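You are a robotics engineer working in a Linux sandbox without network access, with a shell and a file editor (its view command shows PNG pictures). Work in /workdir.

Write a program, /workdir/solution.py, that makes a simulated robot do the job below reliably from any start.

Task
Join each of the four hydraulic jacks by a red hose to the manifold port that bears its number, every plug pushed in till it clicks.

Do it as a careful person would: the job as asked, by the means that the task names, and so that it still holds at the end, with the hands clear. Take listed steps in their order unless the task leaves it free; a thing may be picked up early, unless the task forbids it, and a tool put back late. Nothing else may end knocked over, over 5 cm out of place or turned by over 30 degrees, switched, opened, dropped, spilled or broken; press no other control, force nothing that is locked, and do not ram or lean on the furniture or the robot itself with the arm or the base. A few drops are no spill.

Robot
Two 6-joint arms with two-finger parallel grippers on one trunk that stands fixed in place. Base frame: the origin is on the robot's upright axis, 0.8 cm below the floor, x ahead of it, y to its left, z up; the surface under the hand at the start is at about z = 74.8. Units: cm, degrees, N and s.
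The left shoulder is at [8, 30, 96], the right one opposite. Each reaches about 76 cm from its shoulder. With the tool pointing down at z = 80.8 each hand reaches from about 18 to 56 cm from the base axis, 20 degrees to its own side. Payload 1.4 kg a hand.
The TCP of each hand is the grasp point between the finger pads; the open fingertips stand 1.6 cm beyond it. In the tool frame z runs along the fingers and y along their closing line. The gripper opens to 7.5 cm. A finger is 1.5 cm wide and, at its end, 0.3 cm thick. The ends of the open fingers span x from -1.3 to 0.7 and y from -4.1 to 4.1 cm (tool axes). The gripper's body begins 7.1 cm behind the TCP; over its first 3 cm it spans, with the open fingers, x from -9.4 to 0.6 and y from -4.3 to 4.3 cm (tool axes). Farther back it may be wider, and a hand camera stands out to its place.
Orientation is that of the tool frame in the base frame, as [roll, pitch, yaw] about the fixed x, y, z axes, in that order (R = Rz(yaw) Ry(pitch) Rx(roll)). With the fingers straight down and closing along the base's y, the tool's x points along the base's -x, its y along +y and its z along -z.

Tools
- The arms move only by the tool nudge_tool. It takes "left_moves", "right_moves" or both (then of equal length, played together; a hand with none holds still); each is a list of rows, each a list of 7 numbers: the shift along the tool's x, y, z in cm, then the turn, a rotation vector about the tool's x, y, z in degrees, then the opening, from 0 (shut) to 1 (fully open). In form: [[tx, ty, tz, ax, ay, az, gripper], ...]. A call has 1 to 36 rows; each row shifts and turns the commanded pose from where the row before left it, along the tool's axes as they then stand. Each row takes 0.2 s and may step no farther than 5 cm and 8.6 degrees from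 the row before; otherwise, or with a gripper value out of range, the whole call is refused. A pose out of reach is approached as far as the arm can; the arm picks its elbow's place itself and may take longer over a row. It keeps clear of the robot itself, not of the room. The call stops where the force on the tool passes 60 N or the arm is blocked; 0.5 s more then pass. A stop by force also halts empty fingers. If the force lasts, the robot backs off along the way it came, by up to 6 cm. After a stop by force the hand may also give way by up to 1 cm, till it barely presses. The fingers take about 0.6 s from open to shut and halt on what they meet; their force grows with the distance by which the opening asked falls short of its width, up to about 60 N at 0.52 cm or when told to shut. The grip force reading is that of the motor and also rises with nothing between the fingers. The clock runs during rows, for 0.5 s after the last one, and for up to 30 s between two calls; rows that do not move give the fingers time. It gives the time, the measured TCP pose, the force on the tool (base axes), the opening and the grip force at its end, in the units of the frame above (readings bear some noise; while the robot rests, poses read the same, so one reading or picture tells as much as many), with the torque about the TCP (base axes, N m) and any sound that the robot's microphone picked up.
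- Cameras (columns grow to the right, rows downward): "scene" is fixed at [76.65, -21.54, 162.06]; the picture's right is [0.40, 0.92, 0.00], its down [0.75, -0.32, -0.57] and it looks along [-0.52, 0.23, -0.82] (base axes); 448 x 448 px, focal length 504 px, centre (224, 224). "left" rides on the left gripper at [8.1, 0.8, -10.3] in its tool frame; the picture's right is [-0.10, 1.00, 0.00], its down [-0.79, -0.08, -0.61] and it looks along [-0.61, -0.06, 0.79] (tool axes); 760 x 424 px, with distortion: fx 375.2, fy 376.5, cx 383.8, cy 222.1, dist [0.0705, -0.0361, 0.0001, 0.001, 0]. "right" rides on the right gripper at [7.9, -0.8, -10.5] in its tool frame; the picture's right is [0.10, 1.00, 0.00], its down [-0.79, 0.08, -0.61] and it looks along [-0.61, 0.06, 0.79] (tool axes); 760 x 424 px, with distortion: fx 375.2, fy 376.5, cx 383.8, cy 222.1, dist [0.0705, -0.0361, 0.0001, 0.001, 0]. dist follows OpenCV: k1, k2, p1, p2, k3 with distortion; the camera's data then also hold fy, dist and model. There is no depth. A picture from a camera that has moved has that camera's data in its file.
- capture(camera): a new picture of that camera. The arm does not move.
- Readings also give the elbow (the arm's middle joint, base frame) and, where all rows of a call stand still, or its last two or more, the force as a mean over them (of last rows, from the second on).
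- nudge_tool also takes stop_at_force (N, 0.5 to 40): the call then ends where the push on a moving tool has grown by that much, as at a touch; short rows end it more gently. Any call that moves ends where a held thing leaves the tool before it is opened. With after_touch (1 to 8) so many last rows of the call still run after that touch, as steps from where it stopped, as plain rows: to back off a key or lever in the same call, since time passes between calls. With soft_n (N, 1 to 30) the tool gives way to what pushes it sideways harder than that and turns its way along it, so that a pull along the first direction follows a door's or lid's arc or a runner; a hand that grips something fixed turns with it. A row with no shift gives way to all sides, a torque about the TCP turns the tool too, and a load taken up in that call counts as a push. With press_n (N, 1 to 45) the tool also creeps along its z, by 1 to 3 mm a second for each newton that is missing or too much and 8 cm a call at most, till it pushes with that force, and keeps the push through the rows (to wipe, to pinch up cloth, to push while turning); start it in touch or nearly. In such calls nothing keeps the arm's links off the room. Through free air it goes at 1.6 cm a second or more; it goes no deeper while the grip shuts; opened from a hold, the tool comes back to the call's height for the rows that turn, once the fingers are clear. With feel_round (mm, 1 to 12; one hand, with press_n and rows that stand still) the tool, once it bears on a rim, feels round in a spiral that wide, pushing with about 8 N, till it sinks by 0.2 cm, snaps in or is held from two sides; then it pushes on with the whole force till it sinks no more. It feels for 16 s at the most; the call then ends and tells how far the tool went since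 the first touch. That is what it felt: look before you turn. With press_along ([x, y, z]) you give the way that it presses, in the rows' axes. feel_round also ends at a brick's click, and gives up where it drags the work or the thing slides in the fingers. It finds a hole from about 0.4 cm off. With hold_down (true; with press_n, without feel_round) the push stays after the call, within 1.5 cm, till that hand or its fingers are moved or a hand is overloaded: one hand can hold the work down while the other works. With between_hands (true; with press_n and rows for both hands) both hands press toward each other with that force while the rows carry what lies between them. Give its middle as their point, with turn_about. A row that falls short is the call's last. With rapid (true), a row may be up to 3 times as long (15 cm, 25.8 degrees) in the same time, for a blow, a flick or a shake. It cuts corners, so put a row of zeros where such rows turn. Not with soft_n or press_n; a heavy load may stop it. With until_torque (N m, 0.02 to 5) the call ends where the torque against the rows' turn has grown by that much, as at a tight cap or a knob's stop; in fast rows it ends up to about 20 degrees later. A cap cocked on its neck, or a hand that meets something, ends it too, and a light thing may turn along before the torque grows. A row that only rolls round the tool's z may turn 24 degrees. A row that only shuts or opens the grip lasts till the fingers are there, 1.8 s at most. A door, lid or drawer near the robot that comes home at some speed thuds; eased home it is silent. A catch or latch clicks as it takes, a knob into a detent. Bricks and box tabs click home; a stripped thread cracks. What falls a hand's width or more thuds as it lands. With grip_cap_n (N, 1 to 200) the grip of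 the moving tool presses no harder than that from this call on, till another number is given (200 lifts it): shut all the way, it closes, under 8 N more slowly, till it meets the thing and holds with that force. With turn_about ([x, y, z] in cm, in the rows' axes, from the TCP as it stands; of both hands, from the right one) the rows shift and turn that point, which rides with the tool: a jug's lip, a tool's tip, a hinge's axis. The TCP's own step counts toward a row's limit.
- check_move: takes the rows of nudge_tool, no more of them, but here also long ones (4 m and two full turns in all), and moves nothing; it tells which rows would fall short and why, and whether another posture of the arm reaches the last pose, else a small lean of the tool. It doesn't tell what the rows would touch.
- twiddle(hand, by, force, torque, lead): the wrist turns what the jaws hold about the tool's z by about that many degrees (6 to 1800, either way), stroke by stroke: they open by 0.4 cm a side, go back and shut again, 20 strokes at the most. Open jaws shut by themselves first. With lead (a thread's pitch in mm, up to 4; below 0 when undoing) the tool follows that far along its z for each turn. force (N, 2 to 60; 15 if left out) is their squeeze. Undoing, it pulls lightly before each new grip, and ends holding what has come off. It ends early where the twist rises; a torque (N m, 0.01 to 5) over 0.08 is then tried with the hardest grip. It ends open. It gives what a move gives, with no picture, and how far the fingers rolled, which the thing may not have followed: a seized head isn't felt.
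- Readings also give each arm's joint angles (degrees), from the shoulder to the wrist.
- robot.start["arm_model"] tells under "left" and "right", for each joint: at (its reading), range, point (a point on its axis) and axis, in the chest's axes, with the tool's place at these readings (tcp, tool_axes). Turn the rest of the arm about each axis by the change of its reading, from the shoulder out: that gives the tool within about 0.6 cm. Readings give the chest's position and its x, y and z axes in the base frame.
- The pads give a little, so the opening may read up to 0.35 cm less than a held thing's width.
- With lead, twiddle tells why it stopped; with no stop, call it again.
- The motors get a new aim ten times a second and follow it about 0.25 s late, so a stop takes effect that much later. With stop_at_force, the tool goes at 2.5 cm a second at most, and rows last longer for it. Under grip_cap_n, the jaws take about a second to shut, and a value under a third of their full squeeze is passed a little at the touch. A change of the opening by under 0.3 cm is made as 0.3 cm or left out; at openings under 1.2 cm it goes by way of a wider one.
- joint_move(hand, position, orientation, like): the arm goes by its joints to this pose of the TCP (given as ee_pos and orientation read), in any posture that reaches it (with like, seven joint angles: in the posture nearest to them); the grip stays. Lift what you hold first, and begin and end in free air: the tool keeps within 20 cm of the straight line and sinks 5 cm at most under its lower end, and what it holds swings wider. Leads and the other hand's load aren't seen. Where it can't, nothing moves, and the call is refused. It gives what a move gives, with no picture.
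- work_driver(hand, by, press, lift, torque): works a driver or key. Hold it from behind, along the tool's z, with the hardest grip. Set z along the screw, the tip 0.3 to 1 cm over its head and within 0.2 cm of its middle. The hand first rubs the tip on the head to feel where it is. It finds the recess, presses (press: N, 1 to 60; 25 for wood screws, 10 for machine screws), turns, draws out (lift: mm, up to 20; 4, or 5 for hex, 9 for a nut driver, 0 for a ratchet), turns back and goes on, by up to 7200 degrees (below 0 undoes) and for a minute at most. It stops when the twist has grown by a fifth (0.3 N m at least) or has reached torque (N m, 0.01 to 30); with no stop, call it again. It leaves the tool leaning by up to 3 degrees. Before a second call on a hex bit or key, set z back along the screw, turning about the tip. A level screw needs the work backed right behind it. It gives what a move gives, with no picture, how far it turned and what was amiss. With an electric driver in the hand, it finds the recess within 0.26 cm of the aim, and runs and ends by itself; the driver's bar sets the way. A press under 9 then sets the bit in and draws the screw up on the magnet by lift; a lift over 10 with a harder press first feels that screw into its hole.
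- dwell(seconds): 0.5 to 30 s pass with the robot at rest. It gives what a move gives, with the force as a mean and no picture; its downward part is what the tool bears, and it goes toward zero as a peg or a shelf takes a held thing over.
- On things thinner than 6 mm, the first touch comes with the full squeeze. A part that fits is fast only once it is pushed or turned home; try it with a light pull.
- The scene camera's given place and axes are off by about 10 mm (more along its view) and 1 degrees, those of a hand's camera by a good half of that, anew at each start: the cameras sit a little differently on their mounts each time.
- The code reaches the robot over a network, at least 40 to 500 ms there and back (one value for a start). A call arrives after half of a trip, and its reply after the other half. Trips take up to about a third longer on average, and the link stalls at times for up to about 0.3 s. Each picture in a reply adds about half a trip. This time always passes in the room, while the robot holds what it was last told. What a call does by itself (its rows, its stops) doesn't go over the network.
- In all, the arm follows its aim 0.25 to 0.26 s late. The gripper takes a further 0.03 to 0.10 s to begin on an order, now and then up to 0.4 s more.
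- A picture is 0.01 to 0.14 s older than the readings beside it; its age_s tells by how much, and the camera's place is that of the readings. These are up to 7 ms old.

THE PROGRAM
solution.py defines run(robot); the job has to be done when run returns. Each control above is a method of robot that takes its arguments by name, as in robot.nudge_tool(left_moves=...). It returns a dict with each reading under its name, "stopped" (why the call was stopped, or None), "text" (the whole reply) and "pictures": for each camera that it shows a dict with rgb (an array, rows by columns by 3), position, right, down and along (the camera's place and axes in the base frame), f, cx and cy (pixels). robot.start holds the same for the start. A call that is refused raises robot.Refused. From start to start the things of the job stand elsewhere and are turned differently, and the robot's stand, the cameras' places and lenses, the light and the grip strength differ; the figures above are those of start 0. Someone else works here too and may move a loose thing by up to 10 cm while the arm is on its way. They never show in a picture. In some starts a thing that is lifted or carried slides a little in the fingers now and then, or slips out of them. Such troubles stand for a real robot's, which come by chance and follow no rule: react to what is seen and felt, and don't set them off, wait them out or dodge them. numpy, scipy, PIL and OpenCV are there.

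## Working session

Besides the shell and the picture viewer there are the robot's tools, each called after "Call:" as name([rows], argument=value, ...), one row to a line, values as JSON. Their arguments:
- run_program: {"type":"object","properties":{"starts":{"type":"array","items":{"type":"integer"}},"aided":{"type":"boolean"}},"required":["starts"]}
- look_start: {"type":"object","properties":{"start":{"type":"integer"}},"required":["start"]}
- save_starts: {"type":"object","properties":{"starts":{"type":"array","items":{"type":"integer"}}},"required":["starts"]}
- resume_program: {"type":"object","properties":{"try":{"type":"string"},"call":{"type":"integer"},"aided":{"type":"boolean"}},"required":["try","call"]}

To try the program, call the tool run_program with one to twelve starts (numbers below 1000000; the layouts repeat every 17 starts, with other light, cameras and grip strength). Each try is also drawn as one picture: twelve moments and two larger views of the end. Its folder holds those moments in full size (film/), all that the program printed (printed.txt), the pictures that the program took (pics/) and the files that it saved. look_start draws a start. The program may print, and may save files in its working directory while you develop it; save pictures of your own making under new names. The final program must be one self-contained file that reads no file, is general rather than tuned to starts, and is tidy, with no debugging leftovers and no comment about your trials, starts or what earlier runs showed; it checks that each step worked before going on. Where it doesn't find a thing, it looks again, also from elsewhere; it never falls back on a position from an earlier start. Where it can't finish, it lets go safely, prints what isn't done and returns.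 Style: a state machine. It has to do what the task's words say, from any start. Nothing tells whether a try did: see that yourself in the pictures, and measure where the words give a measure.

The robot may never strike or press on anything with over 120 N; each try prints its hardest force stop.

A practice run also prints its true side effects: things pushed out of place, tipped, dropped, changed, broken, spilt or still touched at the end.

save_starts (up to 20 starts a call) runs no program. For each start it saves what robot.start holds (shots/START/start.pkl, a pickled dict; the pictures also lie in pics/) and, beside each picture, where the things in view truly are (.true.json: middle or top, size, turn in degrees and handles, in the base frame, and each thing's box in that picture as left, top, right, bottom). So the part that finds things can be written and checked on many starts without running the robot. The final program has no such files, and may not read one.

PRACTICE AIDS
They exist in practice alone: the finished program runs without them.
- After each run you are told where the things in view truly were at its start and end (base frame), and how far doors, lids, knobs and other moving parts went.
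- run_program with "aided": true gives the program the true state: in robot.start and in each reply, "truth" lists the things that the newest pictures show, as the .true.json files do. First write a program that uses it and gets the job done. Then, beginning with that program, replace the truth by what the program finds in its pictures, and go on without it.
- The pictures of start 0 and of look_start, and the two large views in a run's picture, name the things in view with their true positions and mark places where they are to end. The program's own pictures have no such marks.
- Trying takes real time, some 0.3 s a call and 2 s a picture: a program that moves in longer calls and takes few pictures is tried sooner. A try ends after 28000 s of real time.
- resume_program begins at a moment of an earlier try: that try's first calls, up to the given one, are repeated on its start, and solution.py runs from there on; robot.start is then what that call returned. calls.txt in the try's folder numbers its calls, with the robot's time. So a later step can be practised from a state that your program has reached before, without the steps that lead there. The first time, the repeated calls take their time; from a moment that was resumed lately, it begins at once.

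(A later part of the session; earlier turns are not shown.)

View /workdir/v/show.png

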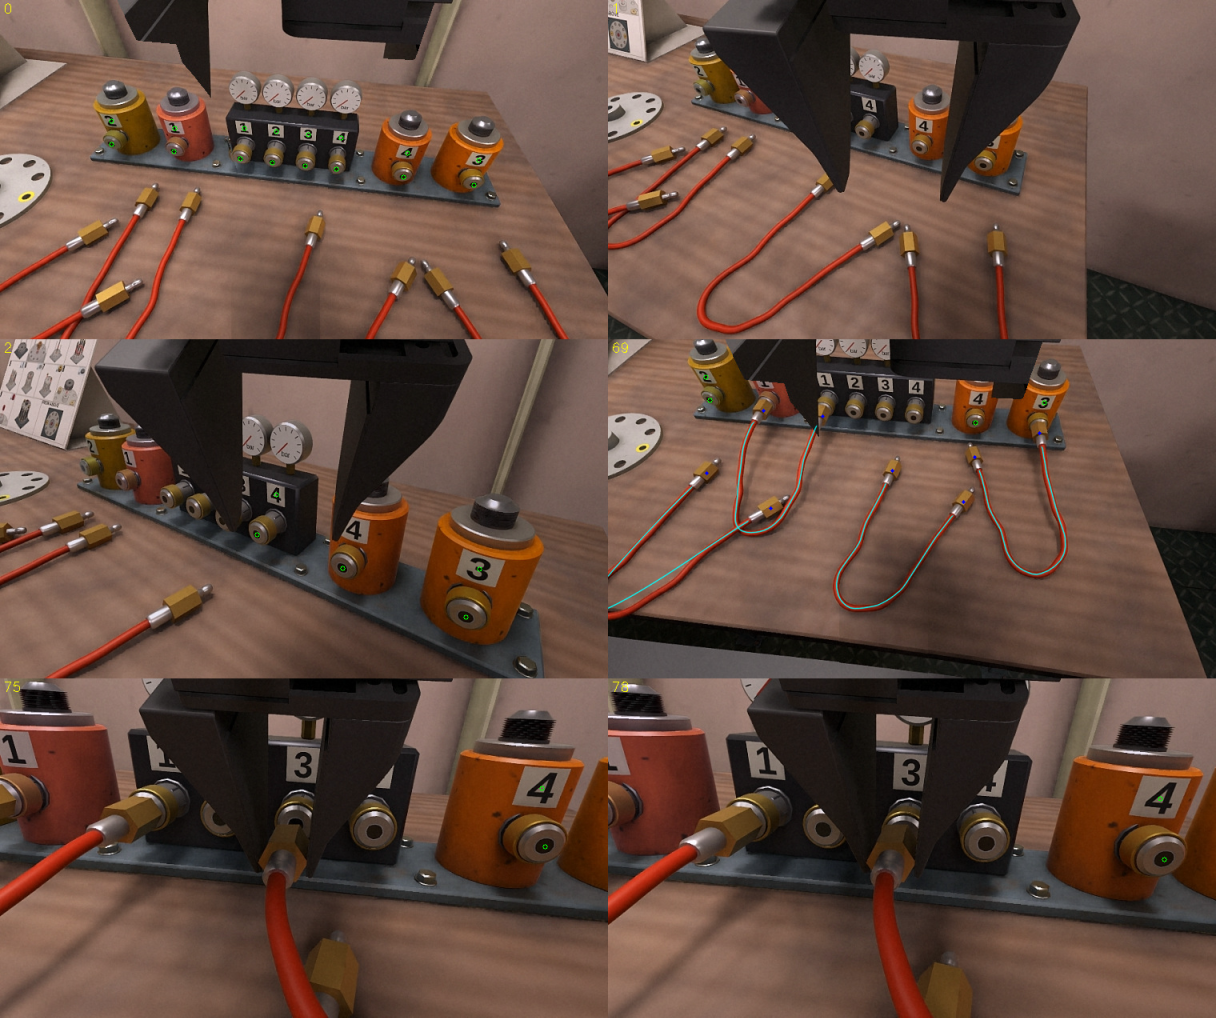

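```bash
cd /workdir && ls && wc -l parts/*.py dev/*.py && cat parts/a_geometry.py parts/b_rig.py parts/c_model.py
```

```text
dev
old
parts
pics
runs
shots
solution.py
start0
v
   126 parts/a_geometry.py
   152 parts/b_rig.py
   166 parts/c_model.py
   147 parts/d_plug.py
    77 parts/e_survey.py
   206 parts/f_hose.py
   133 parts/g_arm.py
   179 parts/g_space.py
   416 parts/h_job.py
    76 dev/arm0.py
    32 dev/base.py
    21 dev/cam.py
    48 dev/dbg.py
    19 dev/digits.py
    22 dev/exp1.py
    21 dev/exp2.py
    62 dev/exp_push.py
  1582 dev/final.py
    13 dev/fing0.py
    19 dev/fing1.py
    61 dev/fing2.py
    28 dev/kin.py
    27 dev/lay.py
    35 dev/lg.py
    60 dev/recon.py
    53 dev/recon2.py
    36 dev/recon3.py
    14 dev/sheet.py
  1650 dev/sol.py
    20 dev/t_all.py
    10 dev/t_all2.py
    14 dev/t_col.py
    93 dev/t_dims.py
    45 dev/t_dims2.py
    14 dev/t_ext.py
    15 dev/t_find.py
    14 dev/t_find2.py
    10 dev/t_held.py
    21 dev/t_reach.py
     6 dev/t_reach2.py
    12 dev/t_red.py
    12 dev/t_rig.py
    31 dev/t_scale.py
    12 dev/t_show.py
    13 dev/t_stiff.py
    15 dev/t_things.py
    29 dev/t_trace.py
    21 dev/t_trace2.py
    36 dev/tools.py
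  5924 total
import collections
import copy
import functools
import itertools
import re

import cv2
import numpy as np
from scipy import ndimage
from scipy.optimize import linear_sum_assignment
from scipy.spatial.distance import cdist
from scipy.spatial.transform import Rotation

# ---------------------------------------------------------------- geometry

EX, EY, EZ = np.eye(3)


def rot(vector):
    """Rotation matrix of a rotation vector in degrees."""
    return cv2.Rodrigues(np.radians(np.asarray(vector, float)))[0]


def rotvec(matrix):
    return Rotation.from_matrix(matrix).as_rotvec(degrees=True)


def pose(rotation=None, position=(0, 0, 0)):
    T = np.eye(4)
    if rotation is not None:
        T[:3, :3] = rotation
    T[:3, 3] = position
    return T


def twist(values):
    """Pose of a shift (three values, cm) and a turn (three values, degrees)."""
    return pose(rot(values[3:6]), values[:3])


def inv(T):
    return pose(T[:3, :3].T, -T[:3, :3].T @ T[:3, 3])


def apply(T, points):
    return np.asarray(points, float) @ T[:3, :3].T + T[:3, 3]


def shifted(T, shift):
    return pose(T[:3, :3], T[:3, 3] + shift)


def unit(v):
    v = np.asarray(v, float)
    return v / np.maximum(np.linalg.norm(v, axis=-1, keepdims=True), 1e-12)


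def wrap(angle):
    return (angle + 180) % 360 - 180


def hand_axes(tilt, yaw=0.0, lean=0.0):
    """Fingers down, tipped forward by tilt, leaned sideways by lean, heading along yaw."""
    return rot(EZ * yaw) @ rot(EX * lean) @ rot(-EY * tilt) @ np.diag([-1.0, 1.0, -1.0])


def robust_fit(residuals, x0, prior_mean, prior_info, scale, rounds=6):
    """Gauss-Newton fit with Cauchy weights and a Gaussian prior; gives the estimate and its information."""
    x = np.array(x0, float)
    for _ in range(rounds):
        r = residuals(x)
        J = np.stack([(residuals(x + step) - r) / 1e-3 for step in np.eye(len(x)) * 1e-3], -1)
        w = 1 / (1 + (r / scale) ** 2)
        info = J.T @ (J * w[:, None]) + prior_info
        step = np.linalg.solve(info, J.T @ (w * r) + prior_info @ (x - prior_mean))
        x = x - step
        if np.abs(step).max() < 2e-3:
            break
    return x, info


class View:
    """A picture with its lens model; T is the camera's pose in the frame that it is used in."""

    def __init__(self, picture):
        self.rgb = np.asarray(picture["rgb"], np.uint8)
        axes = np.array([picture["right"], picture["down"], picture["along"]], float).T
        self.given = pose(Rotation.from_matrix(axes).as_matrix(), picture["position"])
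        self.T = self.given
        self.K = np.array([[picture["f"], 0, picture["cx"]],
                           [0, picture.get("fy", picture["f"]), picture["cy"]], [0, 0, 1]], float)
        self.dist = np.array(picture.get("dist", np.zeros(5)), float)
        self.size = np.array(self.rgb.shape[1::-1])
        self.clear = np.ones(self.rgb.shape[:2], np.uint8)

    def project(self, points, T=None):
        T = self.T if T is None else T
        q = (np.asarray(points, float) - T[:3, 3]) @ T[:3, :3]
        depth = np.maximum(q[..., 2], 0.05)
        x, y = q[..., 0] / depth, q[..., 1] / depth
        k1, k2, p1, p2, k3 = self.dist
        r2 = np.minimum(x * x + y * y, 2.0)
        k = 1 + r2 * (k1 + r2 * (k2 + r2 * k3))
        u = x * k + 2 * p1 * x * y + p2 * (r2 + 2 * x * x)
        v = y * k + 2 * p2 * x * y + p1 * (r2 + 2 * y * y)
        return np.stack([u * self.K[0, 0] + self.K[0, 2], v * self.K[1, 1] + self.K[1, 2]], -1)

    def rays(self, pixels):
        flat = cv2.undistortPoints(np.asarray(pixels, float).reshape(-1, 1, 2), self.K, self.dist).reshape(-1, 2)
        return unit(np.c_[flat, np.ones(len(flat))] @ self.T[:3, :3].T)

    def sees(self, pixels, margin=0):
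        """Whether pixels lie in the picture and are not behind the fingers."""
        inside = np.all((pixels >= margin) & (pixels <= self.size - 1 - margin), -1)
        at = np.clip(np.rint(pixels), 0, self.size - 1).astype(int)
        return inside & (self.clear[at[..., 1], at[..., 0]] > 0)


def sample(image, pixels):
    """Bilinear samples of an image at an array of pixel positions of any shape."""
    flat = np.asarray(pixels, np.float32).reshape(-1, 2)
    count = len(flat)
    flat = np.concatenate([flat, np.zeros((-count % 1024, 2), np.float32)]).reshape(-1, 1024, 2)
    values = cv2.remap(image, flat, None, cv2.INTER_LINEAR, borderMode=cv2.BORDER_REPLICATE)
    return values.reshape((-1,) + image.shape[2:])[:count].reshape(pixels.shape[:-1] + image.shape[2:])


# ---------------------------------------------------------------- the rig
# Rig frame: origin midway along the line of the socket mouths, x into the sockets, y to the left, z up.

TABLE_Z = -4.8
SOCKET_Y = np.array([25.0, 16.0, 6.9, 2.3, -2.3, -6.9, -16.0, -25.0])
IS_JACK = np.abs(SOCKET_Y) > 10
MOUTHS = np.outer(SOCKET_Y, EY)
LABELS = MOUTHS + np.where(IS_JACK[:, None], [1.8, 0, 2.72], [3.25, 0, 2.95])
LABEL_SIZE = np.where(IS_JACK, 2.35, 2.23)
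GLYPHS = """
.....+##+..... ..-++##++-.... ....++##++-... .......+##+...
...-+####-.... .-#######+-... ..-########-.. ......-####-..
..-######-.... .+##+--+##+... ..+##+--+##+.. ......+####-..
..+#--+##-.... -##+...-##+... .-##+...-###.. .....+#####-..
..--..+##-.... ----....+#+... ..---....###.. ....-##-+##-..
......+##-.... .......-##+... ........-##+.. ....+#+.+##-..
......+##-.... .......+##-... .....---###-.. ...+##..+##-..
......+##-.... .....-+##+.... .....+###+-... ..-##-..+##-..
......+##-.... ....-###+..... .....+####+... ..+#+...+##-..
......+##-.... ...-###+...... .......-+##+.. .+##....+##-..
......+##-.... ..-###-....... .........+##-. .###++++###+-.
......+##-.... .-###-........ .--+-....+##-. -############-
......+##-.... -###-......... .+##+....###-. .+++++++###++.
..----###----. +###+----+-... .-###+--+###.. ........+##-..
.-+#########+. +##########-.. ..-########-.. ........+##-..
.-+#########+. +#########+... ...-++###+-... ........+##-..
"""


def label_template(number, size, scale):
    """A white label with its number and a little of the darker ground, at scale pixels to the cm."""
    rows = [line.split()[number - 1] for line in GLYPHS.split("\n") if line]
    card = np.full((26, 26), 0.1, np.float32)
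    card[2:24, 2:24] = 1
    left = 7 if number == 2 else 6
    card[5:21, left:left + 14] = [[1 - 0.3 * ".-+#".index(c) for c in row] for row in rows]
    side = 2 * int(0.59 * size * scale) + 1
    grid = (np.indices((side, side))[::-1].transpose(1, 2, 0) - side // 2) * 22 / (size * scale) + 12.5
    return cv2.GaussianBlur(sample(card, grid), (0, 0), 0.6)


def mouth_template(scale):
    """The dark bore in a socket's steel face."""
    half = int(0.72 * scale)
    radius = np.hypot(*(np.indices((2 * half + 1,) * 2) - half)) / scale
    return np.clip((radius - 0.45) * scale / 1.5 + 0.5, 0, 1).astype(np.float32)


def front_grid(centre, half_width, half_height, scale):
    """Points of an upright patch that faces the robot."""
    across = np.arange(-int(half_width * scale), int(half_width * scale) + 1) / scale
    down = np.arange(-int(half_height * scale), int(half_height * scale) + 1) / scale
    return np.asarray(centre) - across[None, :, None] * EY - down[:, None, None] * EZ


def match_shown(patch, shown, template):
    """Normalised correlation of a template with those pixels of a patch that show; 0 where too few do."""
    def total(image, weights):
        return cv2.matchTemplate(image.astype(np.float32), weights.astype(np.float32), cv2.TM_CCORR)

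    patch, ones = (patch - patch.mean()) * shown, np.ones_like(template)
    count = np.maximum(total(shown, ones), 1)
    seen, model = total(patch, ones), total(shown, template)
    spread = (total(patch ** 2, ones) - seen ** 2 / count) * (total(shown, template ** 2) - model ** 2 / count)
    score = (total(patch, template) - seen * model / count) / np.sqrt(np.maximum(spread, count))
    return np.where(count > 0.7 * template.size, score, 0)


def match_patch(view, image, centre, templates, reach, scale):
    """Looks for upright templates within reach of a point; gives the best pixel and each template's score."""
    half = templates[0].shape[0] // 2
    grid = front_grid(centre, (half + 0.5) / scale + reach, (half + 0.5) / scale + reach, scale)
    pixels = view.project(grid)
    patch, shown = sample(image, pixels), view.sees(pixels, 1)
    maps = [match_shown(patch, shown, template) for template in templates]
    scores = np.array([m.max() for m in maps])
    best = np.pad(maps[int(scores.argmax())], 1)
    row, col = np.unravel_index(best.argmax(), best.shape)
    if scores.max() <= 0 or not best[row - 1:row + 2, col - 1:col + 2].all():
        return None, scores * 0
    peak = [0.5 * (a - c) / min(a - 2 * b + c, -1e-6)
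            for a, b, c in (best[row, col - 1:col + 2], best[row - 1:row + 2, col])]
    return view.project(grid[row + half - 1, col + half - 1] - (peak[0] * EY + peak[1] * EZ) / scale), scores


def rig_marks(view, reach, plugged=()):
    """Finds labels and empty bores near where view.T puts them.

    Gives their rig points, their pixels and, by socket, how well each number fits its label."""
    scale = 14
    colour = view.rgb.astype(np.float32)
    blue, grey = cv2.GaussianBlur(colour[..., 2], (0, 0), 0.6), cv2.GaussianBlur(colour.mean(2), (0, 0), 0.6)
    points, pixels, readings = [], [], {}
    for socket in range(8):
        to_camera = view.T[:3, 3] - LABELS[socket]
        if -to_camera[0] < 0.35 * np.linalg.norm(to_camera) or not view.sees(view.project(LABELS[socket]), -40):
            continue
        numbers = [label_template(n, LABEL_SIZE[socket], scale) for n in (1, 2, 3, 4)]
        pixel, scores = match_patch(view, blue, LABELS[socket], numbers, reach, scale)
        if scores.max() > 0.72:
            points.append(LABELS[socket])
            pixels.append(pixel)
            readings[socket] = scores
        if socket not in plugged:
            pixel, scores = match_patch(view, grey, MOUTHS[socket], [mouth_template(scale)], min(reach, 0.8), scale)
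            if scores.max() > 0.72:
                points.append(MOUTHS[socket])
                pixels.append(pixel)
    return np.reshape(points, (-1, 3)), np.reshape(pixels, (-1, 2)), readings


def search_rig(view, ahead):
    """Searches a whole picture for the row of labels, with no guess but that it is about so far ahead.

    view.T is in the base frame. Gives rig points and their pixels, or None."""
    scale = 8
    blue = cv2.GaussianBlur(view.rgb[..., 2].astype(np.float32), (0, 0), 0.6)
    grid = front_grid([ahead, 0, 82], 50, 17, scale)
    pixels = view.project(grid)
    patch = sample(blue, pixels)
    score = np.zeros(patch.shape, np.float32)
    for size, number in itertools.product((1.7, 2.0, 2.3, 2.65, 3.05), (1, 2, 3, 4)):
        template = label_template(number, size, scale)
        half = template.shape[0] // 2
        inner = score[half:-half, half:-half]
        np.maximum(inner, cv2.matchTemplate(patch, template, cv2.TM_CCOEFF_NORMED), out=inner)
    peaks = (score == ndimage.maximum_filter(score, 13)) & (score > 0.6) & view.sees(pixels, 4)
    order = np.argsort(-score[peaks])[:12]
    spots, worth = pixels[peaks][order], score[peaks][order]
    if len(spots) < 3:
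        return None
    rays = view.rays(spots)
    level = view.T[:3, 3] + rays * ((82 - view.T[2, 3]) / np.minimum(rays[:, 2], -0.05))[:, None]
    best, best_pairs = 0, None
    for (a, b), (i, j) in itertools.product(itertools.permutations(range(len(spots)), 2),
                                            itertools.combinations(range(8), 2)):
        seen, model = (level[a] - level[b])[:2], (LABELS[i] - LABELS[j])[:2]
        stretch = complex(*seen) / complex(*model)
        middle = complex(*level[a, :2]) - stretch * complex(*LABELS[i, :2])
        if not (0.75 < abs(stretch) < 1.3 and abs(np.angle(stretch, deg=True)) < 35 and abs(middle.imag) < 22):
            continue
        expected = middle + stretch * (LABELS[:, 0] + 1j * LABELS[:, 1])
        gaps = np.abs(expected[:, None] - (level[:, 0] + 1j * level[:, 1]))
        pairs = [(k, gaps[k].argmin()) for k in range(8) if gaps[k].min() < 1.3]
        total = sum(worth[n] * (1 - 0.3 * gaps[k, n]) for k, n in pairs)
        if total > best:
            best, best_pairs = total, pairs
    if best_pairs is None or len(best_pairs) < 5:
        return None
    return LABELS[[k for k, _ in best_pairs]], spots[[n for _, n in best_pairs]]


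# ---------------------------------------------------------------- arm model and its calibration

FULL_WIDTH = 7.5
# A finger's outline as its camera sees it: tool x, distance outward from the pad, tool z.
FINGER = np.array([[0.62, 2.06, -4.33], [0.61, 0.75, -1.16], [0.61, 0.26, 1.61], [0.52, 0, 1.6], [-0.5, 0, 1.56],
                   [-3.9, 0.05, -2.1]])


def on_finger(points, side, width):
    return (np.asarray(points, float) + EY * width / 2) * [1, side, 1]


def finger_edges(width):
    """Points on both fingers' outlines and the outlines' directions there, in the tool frame."""
    points, tangents = [], []
    for side in (-1, 1):
        corners = on_finger(FINGER, side, width)
        for a, b, count in zip(corners, corners[1:], (8, 8, 2, 3, 12)):
            points.append(a + np.outer((np.arange(count) + 0.5) / count, b - a))
            tangents.append(np.tile(side * unit(b - a), (count, 1)))
    return np.vstack(points), np.vstack(tangents)


def edge_normals(view, points, tangents, T=None):
    pixels = view.project(points, T)
    along = unit(view.project(points + 0.02 * tangents, T) - pixels)
    return pixels, np.stack([-along[..., 1], along[..., 0]], -1)


def mask_fingers(view, seat, width, margin):
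    """Marks the part of a hand's picture that its own gripper hides."""
    root = [0.5, 0, -7.5]
    faces = ([[0.5, 2.6, -7.5], [0.5, 2.6, -5.3], *FINGER[:4], root], [*FINGER[3:], [-9, 0, -5.5], [-9, 0, -7.5], root],
             [[0.5, 2.6, -5.9], [0.5, -3.7, -5.9], [0.5, -3.7, -7.5], [0.5, 2.6, -7.5]])
    hidden = np.zeros_like(view.clear)
    for side, face in itertools.product((-1, 1), faces):
        corners = on_finger(face, side, width)
        rim = np.vstack([np.linspace(a, b, 6) for a, b in zip(corners, np.roll(corners, -1, 0))])
        cv2.fillPoly(hidden, [np.rint(view.project(rim, seat)).astype(np.int32)], 1)
    view.clear = 1 - cv2.dilate(hidden, cv2.getStructuringElement(cv2.MORPH_ELLIPSE, (2 * margin + 1,) * 2))


class Kinematics:
    """The arm as its readings describe it, in the base frame."""

    def __init__(self, start, side):
        model = start["arm_model"][side]
        self.used = [i for i, axis in enumerate(model["axis"]) if np.linalg.norm(axis) > 0.5]
        chest = pose(np.array(start["chest axes"]).T, start["chest position"])
        self.home = np.array(model["at"])[self.used]
        self.limits = np.array(model["range"])[self.used]
        self.points = apply(chest, np.array(model["point"])[self.used])
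        self.axes = unit(np.array(model["axis"])[self.used] @ chest[:3, :3].T)
        self.tool = chest @ pose(Rotation.from_matrix(np.array(model["tool_axes"]).T).as_matrix(), model["tcp"])

    def forward(self, q):
        """The tool's pose, and the joints' points and axes."""
        T = np.eye(4)
        points, axes = [], []
        for point, axis, angle in zip(self.points, self.axes, q - self.home):
            points.append(apply(T, point))
            axes.append(T[:3, :3] @ axis)
            R = rot(axis * angle)
            T = T @ pose(R, point - R @ point)
        return T @ self.tool, np.array(points), np.array(axes)

    def inverse(self, target, q):
        """Joint angles for a pose, and by how many degrees they stay inside their ranges."""
        q = np.array(q, float)
        for _ in range(40):
            T, points, axes = self.forward(q)
            error = np.r_[target[:3, 3] - T[:3, 3], 20 * np.radians(rotvec(target[:3, :3] @ T[:3, :3].T))]
            if np.linalg.norm(error) < 0.01:
                return q, min((q - self.limits[:, 0]).min(), (self.limits[:, 1] - q).min())
            J = np.vstack([np.cross(axes, T[:3, 3] - points).T, 20 * axes.T])
            step = np.degrees(np.linalg.solve(J.T @ J + 0.3 * np.eye(len(q)), J.T @ error))
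            q += step * min(1, 20 / np.abs(step).max())
        return q, -180.0


class Calibration:
    """What lies between the readings and the truth, kept by a Kalman filter on marks in the pictures.

    State: the base's pose in the rig frame, the joints' offsets, the camera's seat, the joints' present play."""

    BASE, OFFSET, SEAT, PLAY = slice(0, 6), slice(6, 12), slice(12, 18), slice(18, 24)
    PLAY_SPREAD = np.array([0.2, 0.25, 0.25, 0.4, 0.4, 0.4])

    def __init__(self, kinematics):
        self.kinematics = kinematics
        self.x = np.r_[-50, 0, -79.5, np.zeros(21)]
        spread = np.r_[10, 10, 2, 0.3, 0.3, 20, 1, 1.5, 1.5, 2.5, 2.5, 2.5, 0.5, 0.5, 1, [0.5] * 3, self.PLAY_SPREAD]
        self.cov = np.diag(spread ** 2)

    def to_rig(self, q, x=None):
        """Takes a pose that rides on the hand from the readings' frame to the rig frame."""
        x = self.x if x is None else x
        true = self.kinematics.forward(q + x[self.OFFSET] + x[self.PLAY])[0]
        return twist(x[self.BASE]) @ true @ inv(self.kinematics.forward(q)[0])

    def camera(self, view, x=None):
        x = self.x if x is None else x
        return self.to_rig(view.q, x) @ view.given @ twist(x[self.SEAT])

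    def forget_play(self, keep=0.0):
        self.x[self.PLAY] *= keep
        self.cov[self.PLAY] *= keep
        self.cov[:, self.PLAY] *= keep
        self.cov[self.PLAY, self.PLAY] += np.diag((1 - keep ** 2) * self.PLAY_SPREAD ** 2)

    def fit(self, residuals, start):
        """The state that explains these residuals (in units of their noise), and its covariance."""
        x, prior = start, np.linalg.inv(self.cov)
        for scale in (max(2.5, 2 * np.median(np.abs(residuals(x)))), 2.5):
            x, info = robust_fit(residuals, x, self.x, prior, scale)
        return x, np.linalg.inv(info)

    def observe_rig(self, view, plugged=(), first=None):
        """Sets view.T from the rig's marks and learns from them. Gives the marks' count and the labels' readings."""
        def misses(x):
            return view.project(points, self.camera(view, x)) - pixels

        x = self.x
        if first is not None:
            points, pixels = first
            x = self.fit(lambda x: misses(x).ravel() / 2, x)[0]
        for reach, noise in ((1.8, 1.2), (0.5, 0.5)):
            view.T = self.camera(view, x)
            points, pixels, readings = rig_marks(view, reach, plugged)
            if len(points) < 2:
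                view.T = self.camera(view)
                return 0, {}
            x, cov = self.fit(lambda x: misses(x).ravel() / noise, x)
        self.x, self.cov = x, cov
        view.T = self.camera(view)
        debug_set(view, marks=(points, pixels, np.linalg.norm(misses(x), axis=1)))
        return int((np.linalg.norm(misses(x), axis=1) < 2).sum()), readings

    def observe_fingers(self, view, seat, width):
        """Learns the camera's seat from the outline of the open fingers. Tells whether they were made out."""
        grey = cv2.GaussianBlur(view.rgb.astype(np.float32).mean(2), (0, 0), 0.7)
        level = np.log(grey + 20)
        points, tangents = finger_edges(width)
        normals = edge_normals(view, points, tangents, seat)[1]
        shift = np.zeros(3)
        for span in (2.0, 0.5, 0.12):
            shifts = shift + np.array(list(itertools.product(np.linspace(-span, span, 15), repeat=3)))
            pixels, across = view.project(points - shifts[:, None], seat), normals * max(2, 5 * span)
            contrast = np.clip(sample(level, pixels + across) - sample(level, pixels - across), -0.5, 0.5).mean(1)
            shift = shifts[contrast.argmax()]
        if contrast.max() < 0.25:
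            return False
        x = self.x.copy()
        x[self.SEAT] = np.r_[seat[:3, :3].T @ shift, 0, 0, 0]
        for reach in (4, 2):
            pixels, normals = edge_normals(view, points, tangents, seat @ twist(x[self.SEAT]))
            steps = np.arange(-reach, reach + 0.1, 0.25)
            line = pixels[:, None] + normals[:, None] * steps[:, None]
            rise = sample(grey, line + 0.75 * normals[:, None]) - sample(grey, line - 0.75 * normals[:, None])
            found, good = pixels + normals * steps[rise.argmax(1), None], rise.max(1) > 8
            x, cov = self.fit(lambda x: np.sum((view.project(points, seat @ twist(x[self.SEAT])) - found) * normals,
                                               1)[good] / 0.5, x)
        self.x, self.cov = x, cov
        return True
```

```bash
cd /workdir && cat parts/h_job.py
```

```text
# ---------------------------------------------------------------- the job

CARRY_Z = 3.3
# Places to survey from: x, y to the arm's own side and z in the base frame, and the hand's tilt.
STATIONS = (([21, 14, 99], -3), ([33, 24, 96], 0), ([33, 2, 95], 2))
PUSHES = (3, 7, 11, 15, 19)  # the steady push grows by these steps (N)
SHOVES = ((28,), (34,), (33, 33), (39, 39), (45, 45))  # then come short shoves, a force for each row
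MOST_SETBACKS = 8


class Stuck(Exception):
    """The job cannot be finished."""


def unrolled(held):
    """A held plug's pose in the tool frame without its roll."""
    up = unit(np.cross(held[:3, 0], EY))
    return pose(np.c_[held[:3, 0], np.cross(up, held[:3, 0]), up], held[:3, 3])


def straightening(plug):
    """The turn that lays a plug's axis along x."""
    return np.degrees(np.cross(plug[:3, 0], EX))


class Job:
    """The state machine: each state is a method that gives the next one."""

    def __init__(self, robot):
        self.robot = robot
        self.arms = [Arm(robot, side) for side in ("left", "right")]
        self.number, self.partner = {}, {}  # by socket: its number, and the other socket with that number
        self.seated = set()
        self.layout = self.step = self.pull = None  # the table as last seen, the step in hand, the drag planned for it
        self.plug = self.held = None  # the plug's pose on the table, and in the tool frame while it is held
        self.failures, self.drags = collections.Counter(), collections.Counter()  # by socket
        self.setbacks = self.misses = 0

    def run(self):
        state = self.locate
        try:
            while state is not None:
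                debug_state(self, state)
                state = state()
        except (Stuck, self.robot.Refused) as trouble:
            self.give_up(trouble)

    # ---- helpers

    def use(self, arm):
        for other in self.arms:
            if other is not arm:
                other.park()
        self.arm = arm
        return arm

    def look(self, keep=0.0):
        return self.arm.place(self.arm.capture(), self.seated, keep, self.held)

    def setback(self, what, state):
        debug("SETBACK", what, loud=True)
        self.setbacks += 1
        if self.setbacks > MOST_SETBACKS:
            raise Stuck(what)
        return state

    def failure(self, what):
        self.failures[self.step.socket] += 1
        return self.setback(what, self.survey)

    def come_over(self, hand_for, width):
        """Steers the open fingers by sight to above a pose that goes with the plug's. Tells whether it was seen."""
        arm = self.arm
        arm.opening = width / FULL_WIDTH
        hover = shifted(hand_for(self.plug), 3.5 * EZ - EX)
        arm.travel(shifted(hover, (CRUISE_Z - 2 - hover[2, 3]) * EZ))
        arm.move(hover, step=2)
        for attempt in range(5):
            view = self.look(0.7 * (attempt > 0))
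            T, quality = fit_plug(view, self.plug, [0.6, 0.6, 0.3, 10, 6, 7] if attempt == 0 else [0.3, 0.3, 0.2, 8, 4, 3])
            if quality < 0.6:
                T, quality = next(iter(find_plugs(view, self.plug[:2, 3], (2.5, 2.5))), (T, quality))
            miss = (hand_for(T) - arm.tool())[:2, 3]
            debug("   lying q", round(quality, 2), view.marks_seen, T[:3, 3], euler(T), "miss", miss)
            if quality < 0.5 or plug_gap(T, self.plug) > 2.5:
                return False
            self.plug = T
            if attempt > 0 and np.linalg.norm(miss) < 0.45 and abs(miss @ T[:2, 1]) < 0.2:
                break
            arm.move(shifted(hand_for(T), 2.6 * EZ), step=1.5)
        return True

    def lower(self, goal):
        """Lowers the hand slowly. Tells whether it got there."""
        arm = self.arm
        if arm.move(shifted(goal, 0.5 * EZ), step=0.8):
            for _ in range(2):
                arm.move(goal, step=0.6)
                debug("   down", (arm.tool() - goal)[:3, 3])
                if (arm.tool() - goal)[2, 3] < 0.3:
                    break
        return np.linalg.norm((arm.tool() - goal)[:3, 3]) < 0.7

    def insertion_pose(self, depth, offset=(0, 0)):
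        """The hand's pose with the tip of the held plug at a depth in its socket."""
        return pose(None, MOUTHS[self.step.socket] + [depth - NIPPLE_END, *offset]) @ inv(unrolled(self.held))

    def see_held(self, keep=0.7):
        """Looks at the plug in the hand. Gives its pose in the rig frame, or None unless it is held well."""
        arm = self.arm
        if not 1.5 < arm.width < 2.5:
            return None
        view = self.look(keep)
        T, quality = fit_plug(view, arm.tool() @ self.held, [0.3, 0.1, 0.25, 5, 4, 2])
        if quality < 0.7:
            meant = inv(grip_pose(pose(), 0, self.step.grip[1]))
            starts = [held @ twist([0, 0, 0, roll, 0, 0]) for held in (unrolled(self.held), meant) for roll in (0, 30)]
            T, quality = max([(T, quality)] + [fit_plug(view, arm.tool() @ start, [0.6, 0.15, 0.5, 12, 10, 4])
                                               for start in starts], key=lambda fit: fit[1])
        debug("   held q", round(quality, 2), "n", view.marks_seen, "tip", tip_of(T) - MOUTHS[self.step.socket], "ang", euler(T), "H", -inv(unrolled(inv(arm.tool()) @ T))[:3, 3], "tilt %.1f" % np.degrees(np.arcsin((inv(arm.tool()) @ T)[2, 0])), "w", arm.width)
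        if quality < 0.45:
            return None
        change = inv(arm.tool() @ self.held) @ T
        change = np.r_[change[:3, 3], rotvec(change[:3, :3])]
        small = np.linalg.norm(change[:3]) < 0.2 and np.linalg.norm(change[3:]) < 3
        self.held = self.held @ twist(change * (0.5 if small else 1.0))
        back, _, up = inv(unrolled(self.held))[:3, 3] * [-1, 1, 1]
        fits = rig_distance(apply(self.insertion_pose(SEATED_DEPTH), hand_points(2.0))) > 0.05
        return arm.tool() @ self.held if fits and back < 2.1 and up < 1.35 and self.held[2, 0] < 0.72 else None

    def press(self, forces, lag, rapid=False):
        """Presses the held plug along its socket with these forces in turn. Tells whether the arm kept it up."""
        arm = self.arm
        plug = arm.tool() @ self.held
        tip = tip_of(plug)
        aim = tip + 0.3 * EX + (MOUTHS[self.step.socket] - tip) * [0, 1, 1]
        goal = pose(rot(0.7 * straightening(plug)), aim) @ pose(None, -tip) @ arm.tool()
        commands = [arm.loaded(goal, lag, tip, force) for force in forces]
        return arm.play(commands, 14.9, 25.7, rapid=True) if rapid else arm.play(commands)

    def let_go(self, width=GRIP_WIDTH + 0.3):
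        """Opens the fingers and draws them off, up and back."""
        arm = self.arm
        arm.grip(width / FULL_WIDTH)
        self.held = None
        arm.move(shifted(arm.tool(), [-0.3, 0, 3]), shifted(arm.tool(), [-2, 0, 7]), step=2)

    def put_down(self, spot):
        """Lays what the hand holds on the table."""
        arm = self.arm
        goal = shifted(grip_pose(spot), [-3 * (arm.width < 1.5), 0, 0.25])
        arm.travel(shifted(goal, (CARRY_Z - goal[2, 3]) * EZ), CARRY_Z, step=2.5)
        arm.move(shifted(goal, 2 * EZ), step=1.5)
        self.lower(goal)
        self.let_go()
        self.layout.note_move(self.plug, spot)

    def check_seats(self, view, sockets):
        """Strikes off the sockets that a view shows empty or with the plug short of home. Gives those it can't tell."""
        unknown = set()
        for socket in sockets:
            T, quality = socket_plug(view, socket)
            debug("   seated", socket, "q", round(quality, 2), view.marks_seen, tip_of(T) - MOUTHS[socket], euler(T), bore_shows(view, socket))
            if tip_of(T)[0] < SEATED_DEPTH - 0.4 if quality > 0.65 else bore_shows(view, socket):
                self.seated.discard(socket)
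            elif quality <= 0.65:
                unknown.add(socket)
        return unknown

    # ---- states

    def locate(self):
        """Finds the rig from each hand's camera, calibrates the arms on it and reads the numbers."""
        votes = np.zeros((8, 4))
        for arm in self.arms[::-1]:
            self.use(arm)
            arm.opening = 1.0
            for position in ([25, 22, 99], [30, 10, 95], [35, 25, 93]):
                arm.move(arm.from_base(position, 0))
                if arm.calibration.observe_fingers(arm.capture(), arm.seat, arm.width):
                    break
            views = [self.find_rig(arm)]
            for position, tilt, yaw in (([-22, 22, 19], 5, -15), ([-10, 16, 9], 25, -25), ([-10, 14, 7], 30, 15)):
                goal = pose(hand_axes(tilt, arm.sign * yaw), np.multiply(position, [1, arm.sign, 1]))
                if arm.room(goal) > 5:
                    arm.opening = 0.6
                    arm.move(goal)
                    views.append(self.look())
            for view in views:
                for socket, scores in view.numbers.items():
                    votes[socket] += scores - scores.min()
            debug("calib", [v.marks_seen for v in views], arm.calibration.x[:18])
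        if (votes.max(1) == 0).any():
            return self.setback("not all numbers could be read", self.locate)
        jacks, ports = (group[linear_sum_assignment(-votes[group].T)[1]].tolist()
                        for group in (np.flatnonzero(IS_JACK), np.flatnonzero(~IS_JACK)))
        self.number = dict(zip(jacks + ports, [1, 2, 3, 4] * 2))
        self.partner = dict(zip(jacks + ports, ports + jacks))
        debug("partners", jacks, ports)
        return self.survey

    def find_rig(self, arm):
        fresh = arm.calibration
        for position, tilt in (([30, 8, 100], 10), ([28, 18, 101], 12), ([28, 0, 100], 8), ([24, 8, 104], 16)):
            arm.move(arm.from_base(position, tilt))
            view = arm.capture_past_fingers()
            marks = search_rig(view, 53)
            if marks is not None:
                arm.calibration = copy.deepcopy(fresh)
                if arm.place(view, self.seated, first=marks).marks_seen >= 8:
                    return view
                arm.calibration = fresh
        raise Stuck("the jacks and the manifold were not found")

    def survey(self):
        """Finds the loose plugs and follows their hoses, from as many places as it takes to be sure."""
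        if len(self.seated) == 8:
            return self.inspect
        sightings = []
        aside = np.random.default_rng(self.setbacks).uniform(-3, 3, 3) * [1, 1, 0] * (self.setbacks > 0)
        arms = sorted(self.arms, key=lambda arm: arm is not self.arm)
        for (position, tilt), arm in itertools.product(STATIONS, arms):
            self.use(arm).opening = 1.0 if arm.opening > 0.2 else 0.0
            arm.travel(arm.from_base(position + aside, tilt))
            view = arm.place(arm.capture_past_fingers(), self.seated)
            hanging = [socket_plug(view, socket) for socket in self.failures if socket not in self.seated]
            found = distinct(find_plugs(view) + [fit for fit in hanging if fit[1] > 0.72])
            view.hose_cost = hose_map(view, [T for T, _ in found] + [seated_pose(socket) for socket in self.seated])
            sightings.append((view, found))
            layout = Layout(sightings, self.seated, self.partner, self.layout)
            debug("survey", arm.side, view.marks_seen, "missing", layout.missing, "surplus", layout.surplus, "sure", [int(layout.sure(i)) for i in range(len(layout.ends))], [round(c - layout.ranked[0][0]) for c, _ in layout.ranked[1:3]])
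            if not layout.missing and all(all(hose.sure) for hose in layout.hoses):
                break
        debug_layout(layout, sightings)
        self.layout = layout
        if layout.surplus > 0 and self.seated:
            return self.inspect
        return self.choose

    def choose(self):
        """Picks the next plug and its socket, and whether the plug has to be pulled clear first."""
        if any(None not in hose.sockets and self.partner[hose.sockets[0]] != hose.sockets[1] for hose in self.layout.hoses):
            return self.setback("a hose seems to join different numbers", self.survey)
        planner = Planner(self.layout.hoses, self.partner, self.arms)
        steps = sorted((step for step in planner.options(planner.hoses) if step.hose.sure[step.end] is not None),
                       key=lambda step: (not step.hose.sure[step.end], step.cost + 6 * self.failures[step.socket]))
        debug("options", [(s.socket, s.arm.side[0], round(s.cost), round(s.trouble), s.grip) for s in steps])
        for step in steps:
            self.step, self.plug, self.misses = step, step.hose.plugs[step.end], 0
            drags, allowed = self.drags[step.socket], step.trouble < BARRED and step.hose.sure[step.end]
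            debug("chose", self.plug[:3, 3], round(heading(self.plug)), "for", step.socket)
            if not allowed or (step.trouble >= CROWDED and drags < 2) or self.failures[step.socket] > 2 * drags + 1:
                self.pull = plan_drag(self.layout.hoses, step.hose, step.end, self.arms, min(3 + 2 * drags, 8))
                if self.pull is not None:
                    return self.drag
            if allowed:
                return self.grasp
        return self.setback("no plug can be got at", self.survey)

    def drag(self):
        """Takes a plug that is hemmed in by its ferrule or its hose, and pulls it clear."""
        arm, pinch, motion = self.pull
        seen = self.plug
        self.drags[self.step.socket] += 1
        self.use(arm)

        def hand_for(plug):
            return shifted(pinch, (plug - seen)[:3, 3] * [1, 1, 0])

        debug("drag", arm.side, pinch[:3, 3], euler(pinch), "to", (motion @ pinch)[:3, 3], euler(motion))
        self.come_over(hand_for, PINCH_WIDTH)
        lag = arm.lag()
        if self.lower(hand_for(self.plug)):
            arm.grip(0.0, PINCH_FORCE)
            debug("   pinched", arm.width)
            if 0.25 < arm.width < 1.5:
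                arm.move(shifted(motion @ hand_for(self.plug), 0.5 * EZ), step=0.8, lag=lag)
                self.layout.note_move(seen, motion @ seen)
        self.let_go(PINCH_WIDTH)
        return self.setback("a plug could not be pulled clear", self.survey)

    def grasp(self):
        """Takes the plug by its hexagon, draws it away from the rig and lifts it."""
        step = self.step
        arm, width = self.use(step.arm), grip_width(step.grip[0])
        if not self.come_over(lambda plug: grip_pose(plug, *step.grip), width):
            return self.failure("the plug is no longer where it was")
        goal, lag = grip_pose(self.plug, *step.grip), arm.lag()
        if hand_trouble(shifted(goal, -0.2 * EX), width - 0.4, clutter(self.layout.hoses, step.hose, step.end, 5)) >= BARRED:
            return self.failure("there is no room for the fingers")
        if not self.lower(goal):
            self.let_go(width)
            return self.failure("the fingers did not get down to the plug")
        arm.grip(0.0)
        self.held = inv(grip_pose(pose(), 0, step.grip[1])) @ twist([-0.2, 0, 0, 30 * (arm.width < 1.93), 0, 0])
        back = max(0.5, tip_of(self.plug)[0] + 1.5)
        arm.move(shifted(goal, [-back, 0, 0.4]), shifted(goal, [-back, 0, 3.5]), step=1.2, lag=lag)
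        if self.see_held(0.5) is None:
            return self.recover
        return self.carry if can_push(arm, step.socket) else self.hand_over

    def hand_over(self):
        """Lays the plug where the other arm can take it."""
        self.put_down(free_spot(self.layout.hoses, self.step.hose, self.step.end, self.arms))
        return self.setback("the plug could not be handed over", self.survey)

    def carry(self):
        """Brings the plug before its socket. A hose's first end swings past it, to leave the other end lying clear."""
        arm, step = self.arm, self.step
        side, mate = 1 if step.end else -1, step.hose.plugs[1 - step.end]
        swing = self.insertion_pose(-3.5, (side * 4.5, 2.5))
        if len(step.hose.loose_ends()) == 2 and side * (mate[1, 3] - SOCKET_Y[step.socket]) < 9 and arm.room(swing) > 3:
            arm.travel(swing, CARRY_Z, step=2.5)
        if arm.width > 1.5:
            arm.travel(self.insertion_pose(-2.5, (0, 2.5)), CARRY_Z, step=2.5)
        return self.recover if self.see_held(0.0) is None else self.align

    def align(self):
        """Steers the tip by sight onto the socket's axis, till it stands just before the bore."""
        offset = 0.13 * np.array([(0, 0), (0, 0), (0, -1), (0, 1), (1, 0), (-1, 0)][self.misses])
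        for depth in (-1.7, -0.9) + (-0.4,) * 6:
            self.arm.move(self.insertion_pose(depth, offset), step=1)
            plug = self.see_held()
            if plug is None:
                return self.recover
            tip = tip_of(plug) - MOUTHS[self.step.socket]
            if tip[0] > -0.7 and np.linalg.norm(tip[1:] - offset) < 0.11 and np.linalg.norm(straightening(plug)) < 2:
                break
        return self.push

    def push(self):
        """Pushes the plug straight in, harder and harder, till it clicks."""
        arm = self.arm
        lag, clicks, unloaded = arm.lag(), arm.clicks, copy.deepcopy(arm.calibration)
        kept, shoves = 0, list(SHOVES)
        for _ in range(len(SHOVES) * (len(PUSHES) + 1)):
            force = next((force for force in PUSHES if force > kept), kept)
            shove = shoves.pop(0) if force == kept else ()
            kept = force * self.press([*shove, force, force], lag, bool(shove))
            debug("  push", force, shove, "kept", kept, "click", arm.clicks - clicks)
            debug_stat(arm.clicks > clicks, self.step.socket, force, shove, self.misses)
            plug = None if arm.clicks > clicks or not shoves else self.see_held(0.5)
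            if plug is None or (force > 5 and tip_of(plug)[0] < 0.03 * force - 0.15):
                break
        tip = tip_of(arm.tool() @ self.held)
        arm.play([arm.loaded(arm.tool(), lag, tip, force) for force in [*range(kept - 4, 0, -4), 0, 0]])
        arm.calibration = unloaded
        if arm.clicks > clicks:
            return self.release
        self.misses += 1
        for _ in range(2):
            arm.move(self.insertion_pose(-1.7), step=0.6)
        if self.misses > 5 or not shoves or self.see_held(0.3) is None:
            return self.recover
        debug("MISS", self.step.socket, loud=True)
        return self.align

    def release(self):
        """Lets go of the plug that has clicked, and sees that it stays."""
        socket = self.step.socket
        self.let_go()
        self.seated.add(socket)
        self.layout.note_move(self.plug, seated_pose(socket))
        self.check_seats(self.look(), [socket])
        return self.survey if socket in self.seated else self.failure("the plug did not stay in")

    def recover(self):
        """After a poor grip or a slip: lays down what is still held, or opens the empty hand."""
        arm = self.arm
        if arm.width < 0.25:
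            self.let_go()
            return self.failure("the plug slipped out of the fingers")
        arm.move(shifted(arm.tool(), min(0, -7 - arm.tool()[0, 3]) * EX), step=1)
        self.put_down(free_spot(self.layout.hoses, self.step.hose, self.step.end, [arm]))
        return self.failure("the plug was not held well")

    def inspect(self):
        """Looks closely at every plug that has been pushed in."""
        before = set(self.seated)
        for pair in ({0, 1}, {2, 3}, {4, 5}, {6, 7}):
            unknown = pair & self.seated
            for aside in (0, 3, -3):
                if unknown:
                    goal = pose(hand_axes(20), [-4, SOCKET_Y[list(pair)].mean() + aside, CRUISE_Z])
                    arm = self.use(max(self.arms, key=lambda arm: min(arm.room(goal), 20) + (arm is self.arm)))
                    arm.opening = 1.0
                    arm.travel(goal)
                    unknown = self.check_seats(self.look(), unknown)
        if before != self.seated:
            self.failures.update(before - self.seated)
            return self.setback("a plug has come out", self.survey)
        return self.finish if len(self.seated) == 8 else self.choose

    def finish(self):
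        """Takes both hands away from the work."""
        for arm in self.arms:
            arm.park()
        print("All four jacks are joined to their ports.")

    def give_up(self, trouble):
        """Tells what is left to do, lays down what is held and takes both hands away."""
        left = [f"{'jack' if IS_JACK[socket] else 'port'} {number}"
                for socket, number in self.number.items() if socket not in self.seated]
        print(f"Not done: {trouble}. Still without a plug: {', '.join(left) if self.number else 'all jacks and ports'}.")
        if self.held is not None:
            self.arm.move(shifted(self.arm.tool(), min(0, -7 - self.arm.tool()[0, 3]) * EX), step=1)
            self.put_down(free_spot(self.layout.hoses, self.step.hose, self.step.end, [self.arm]))
        for arm in self.arms:
            arm.park()


def run(robot):
    Job(robot).run()
```

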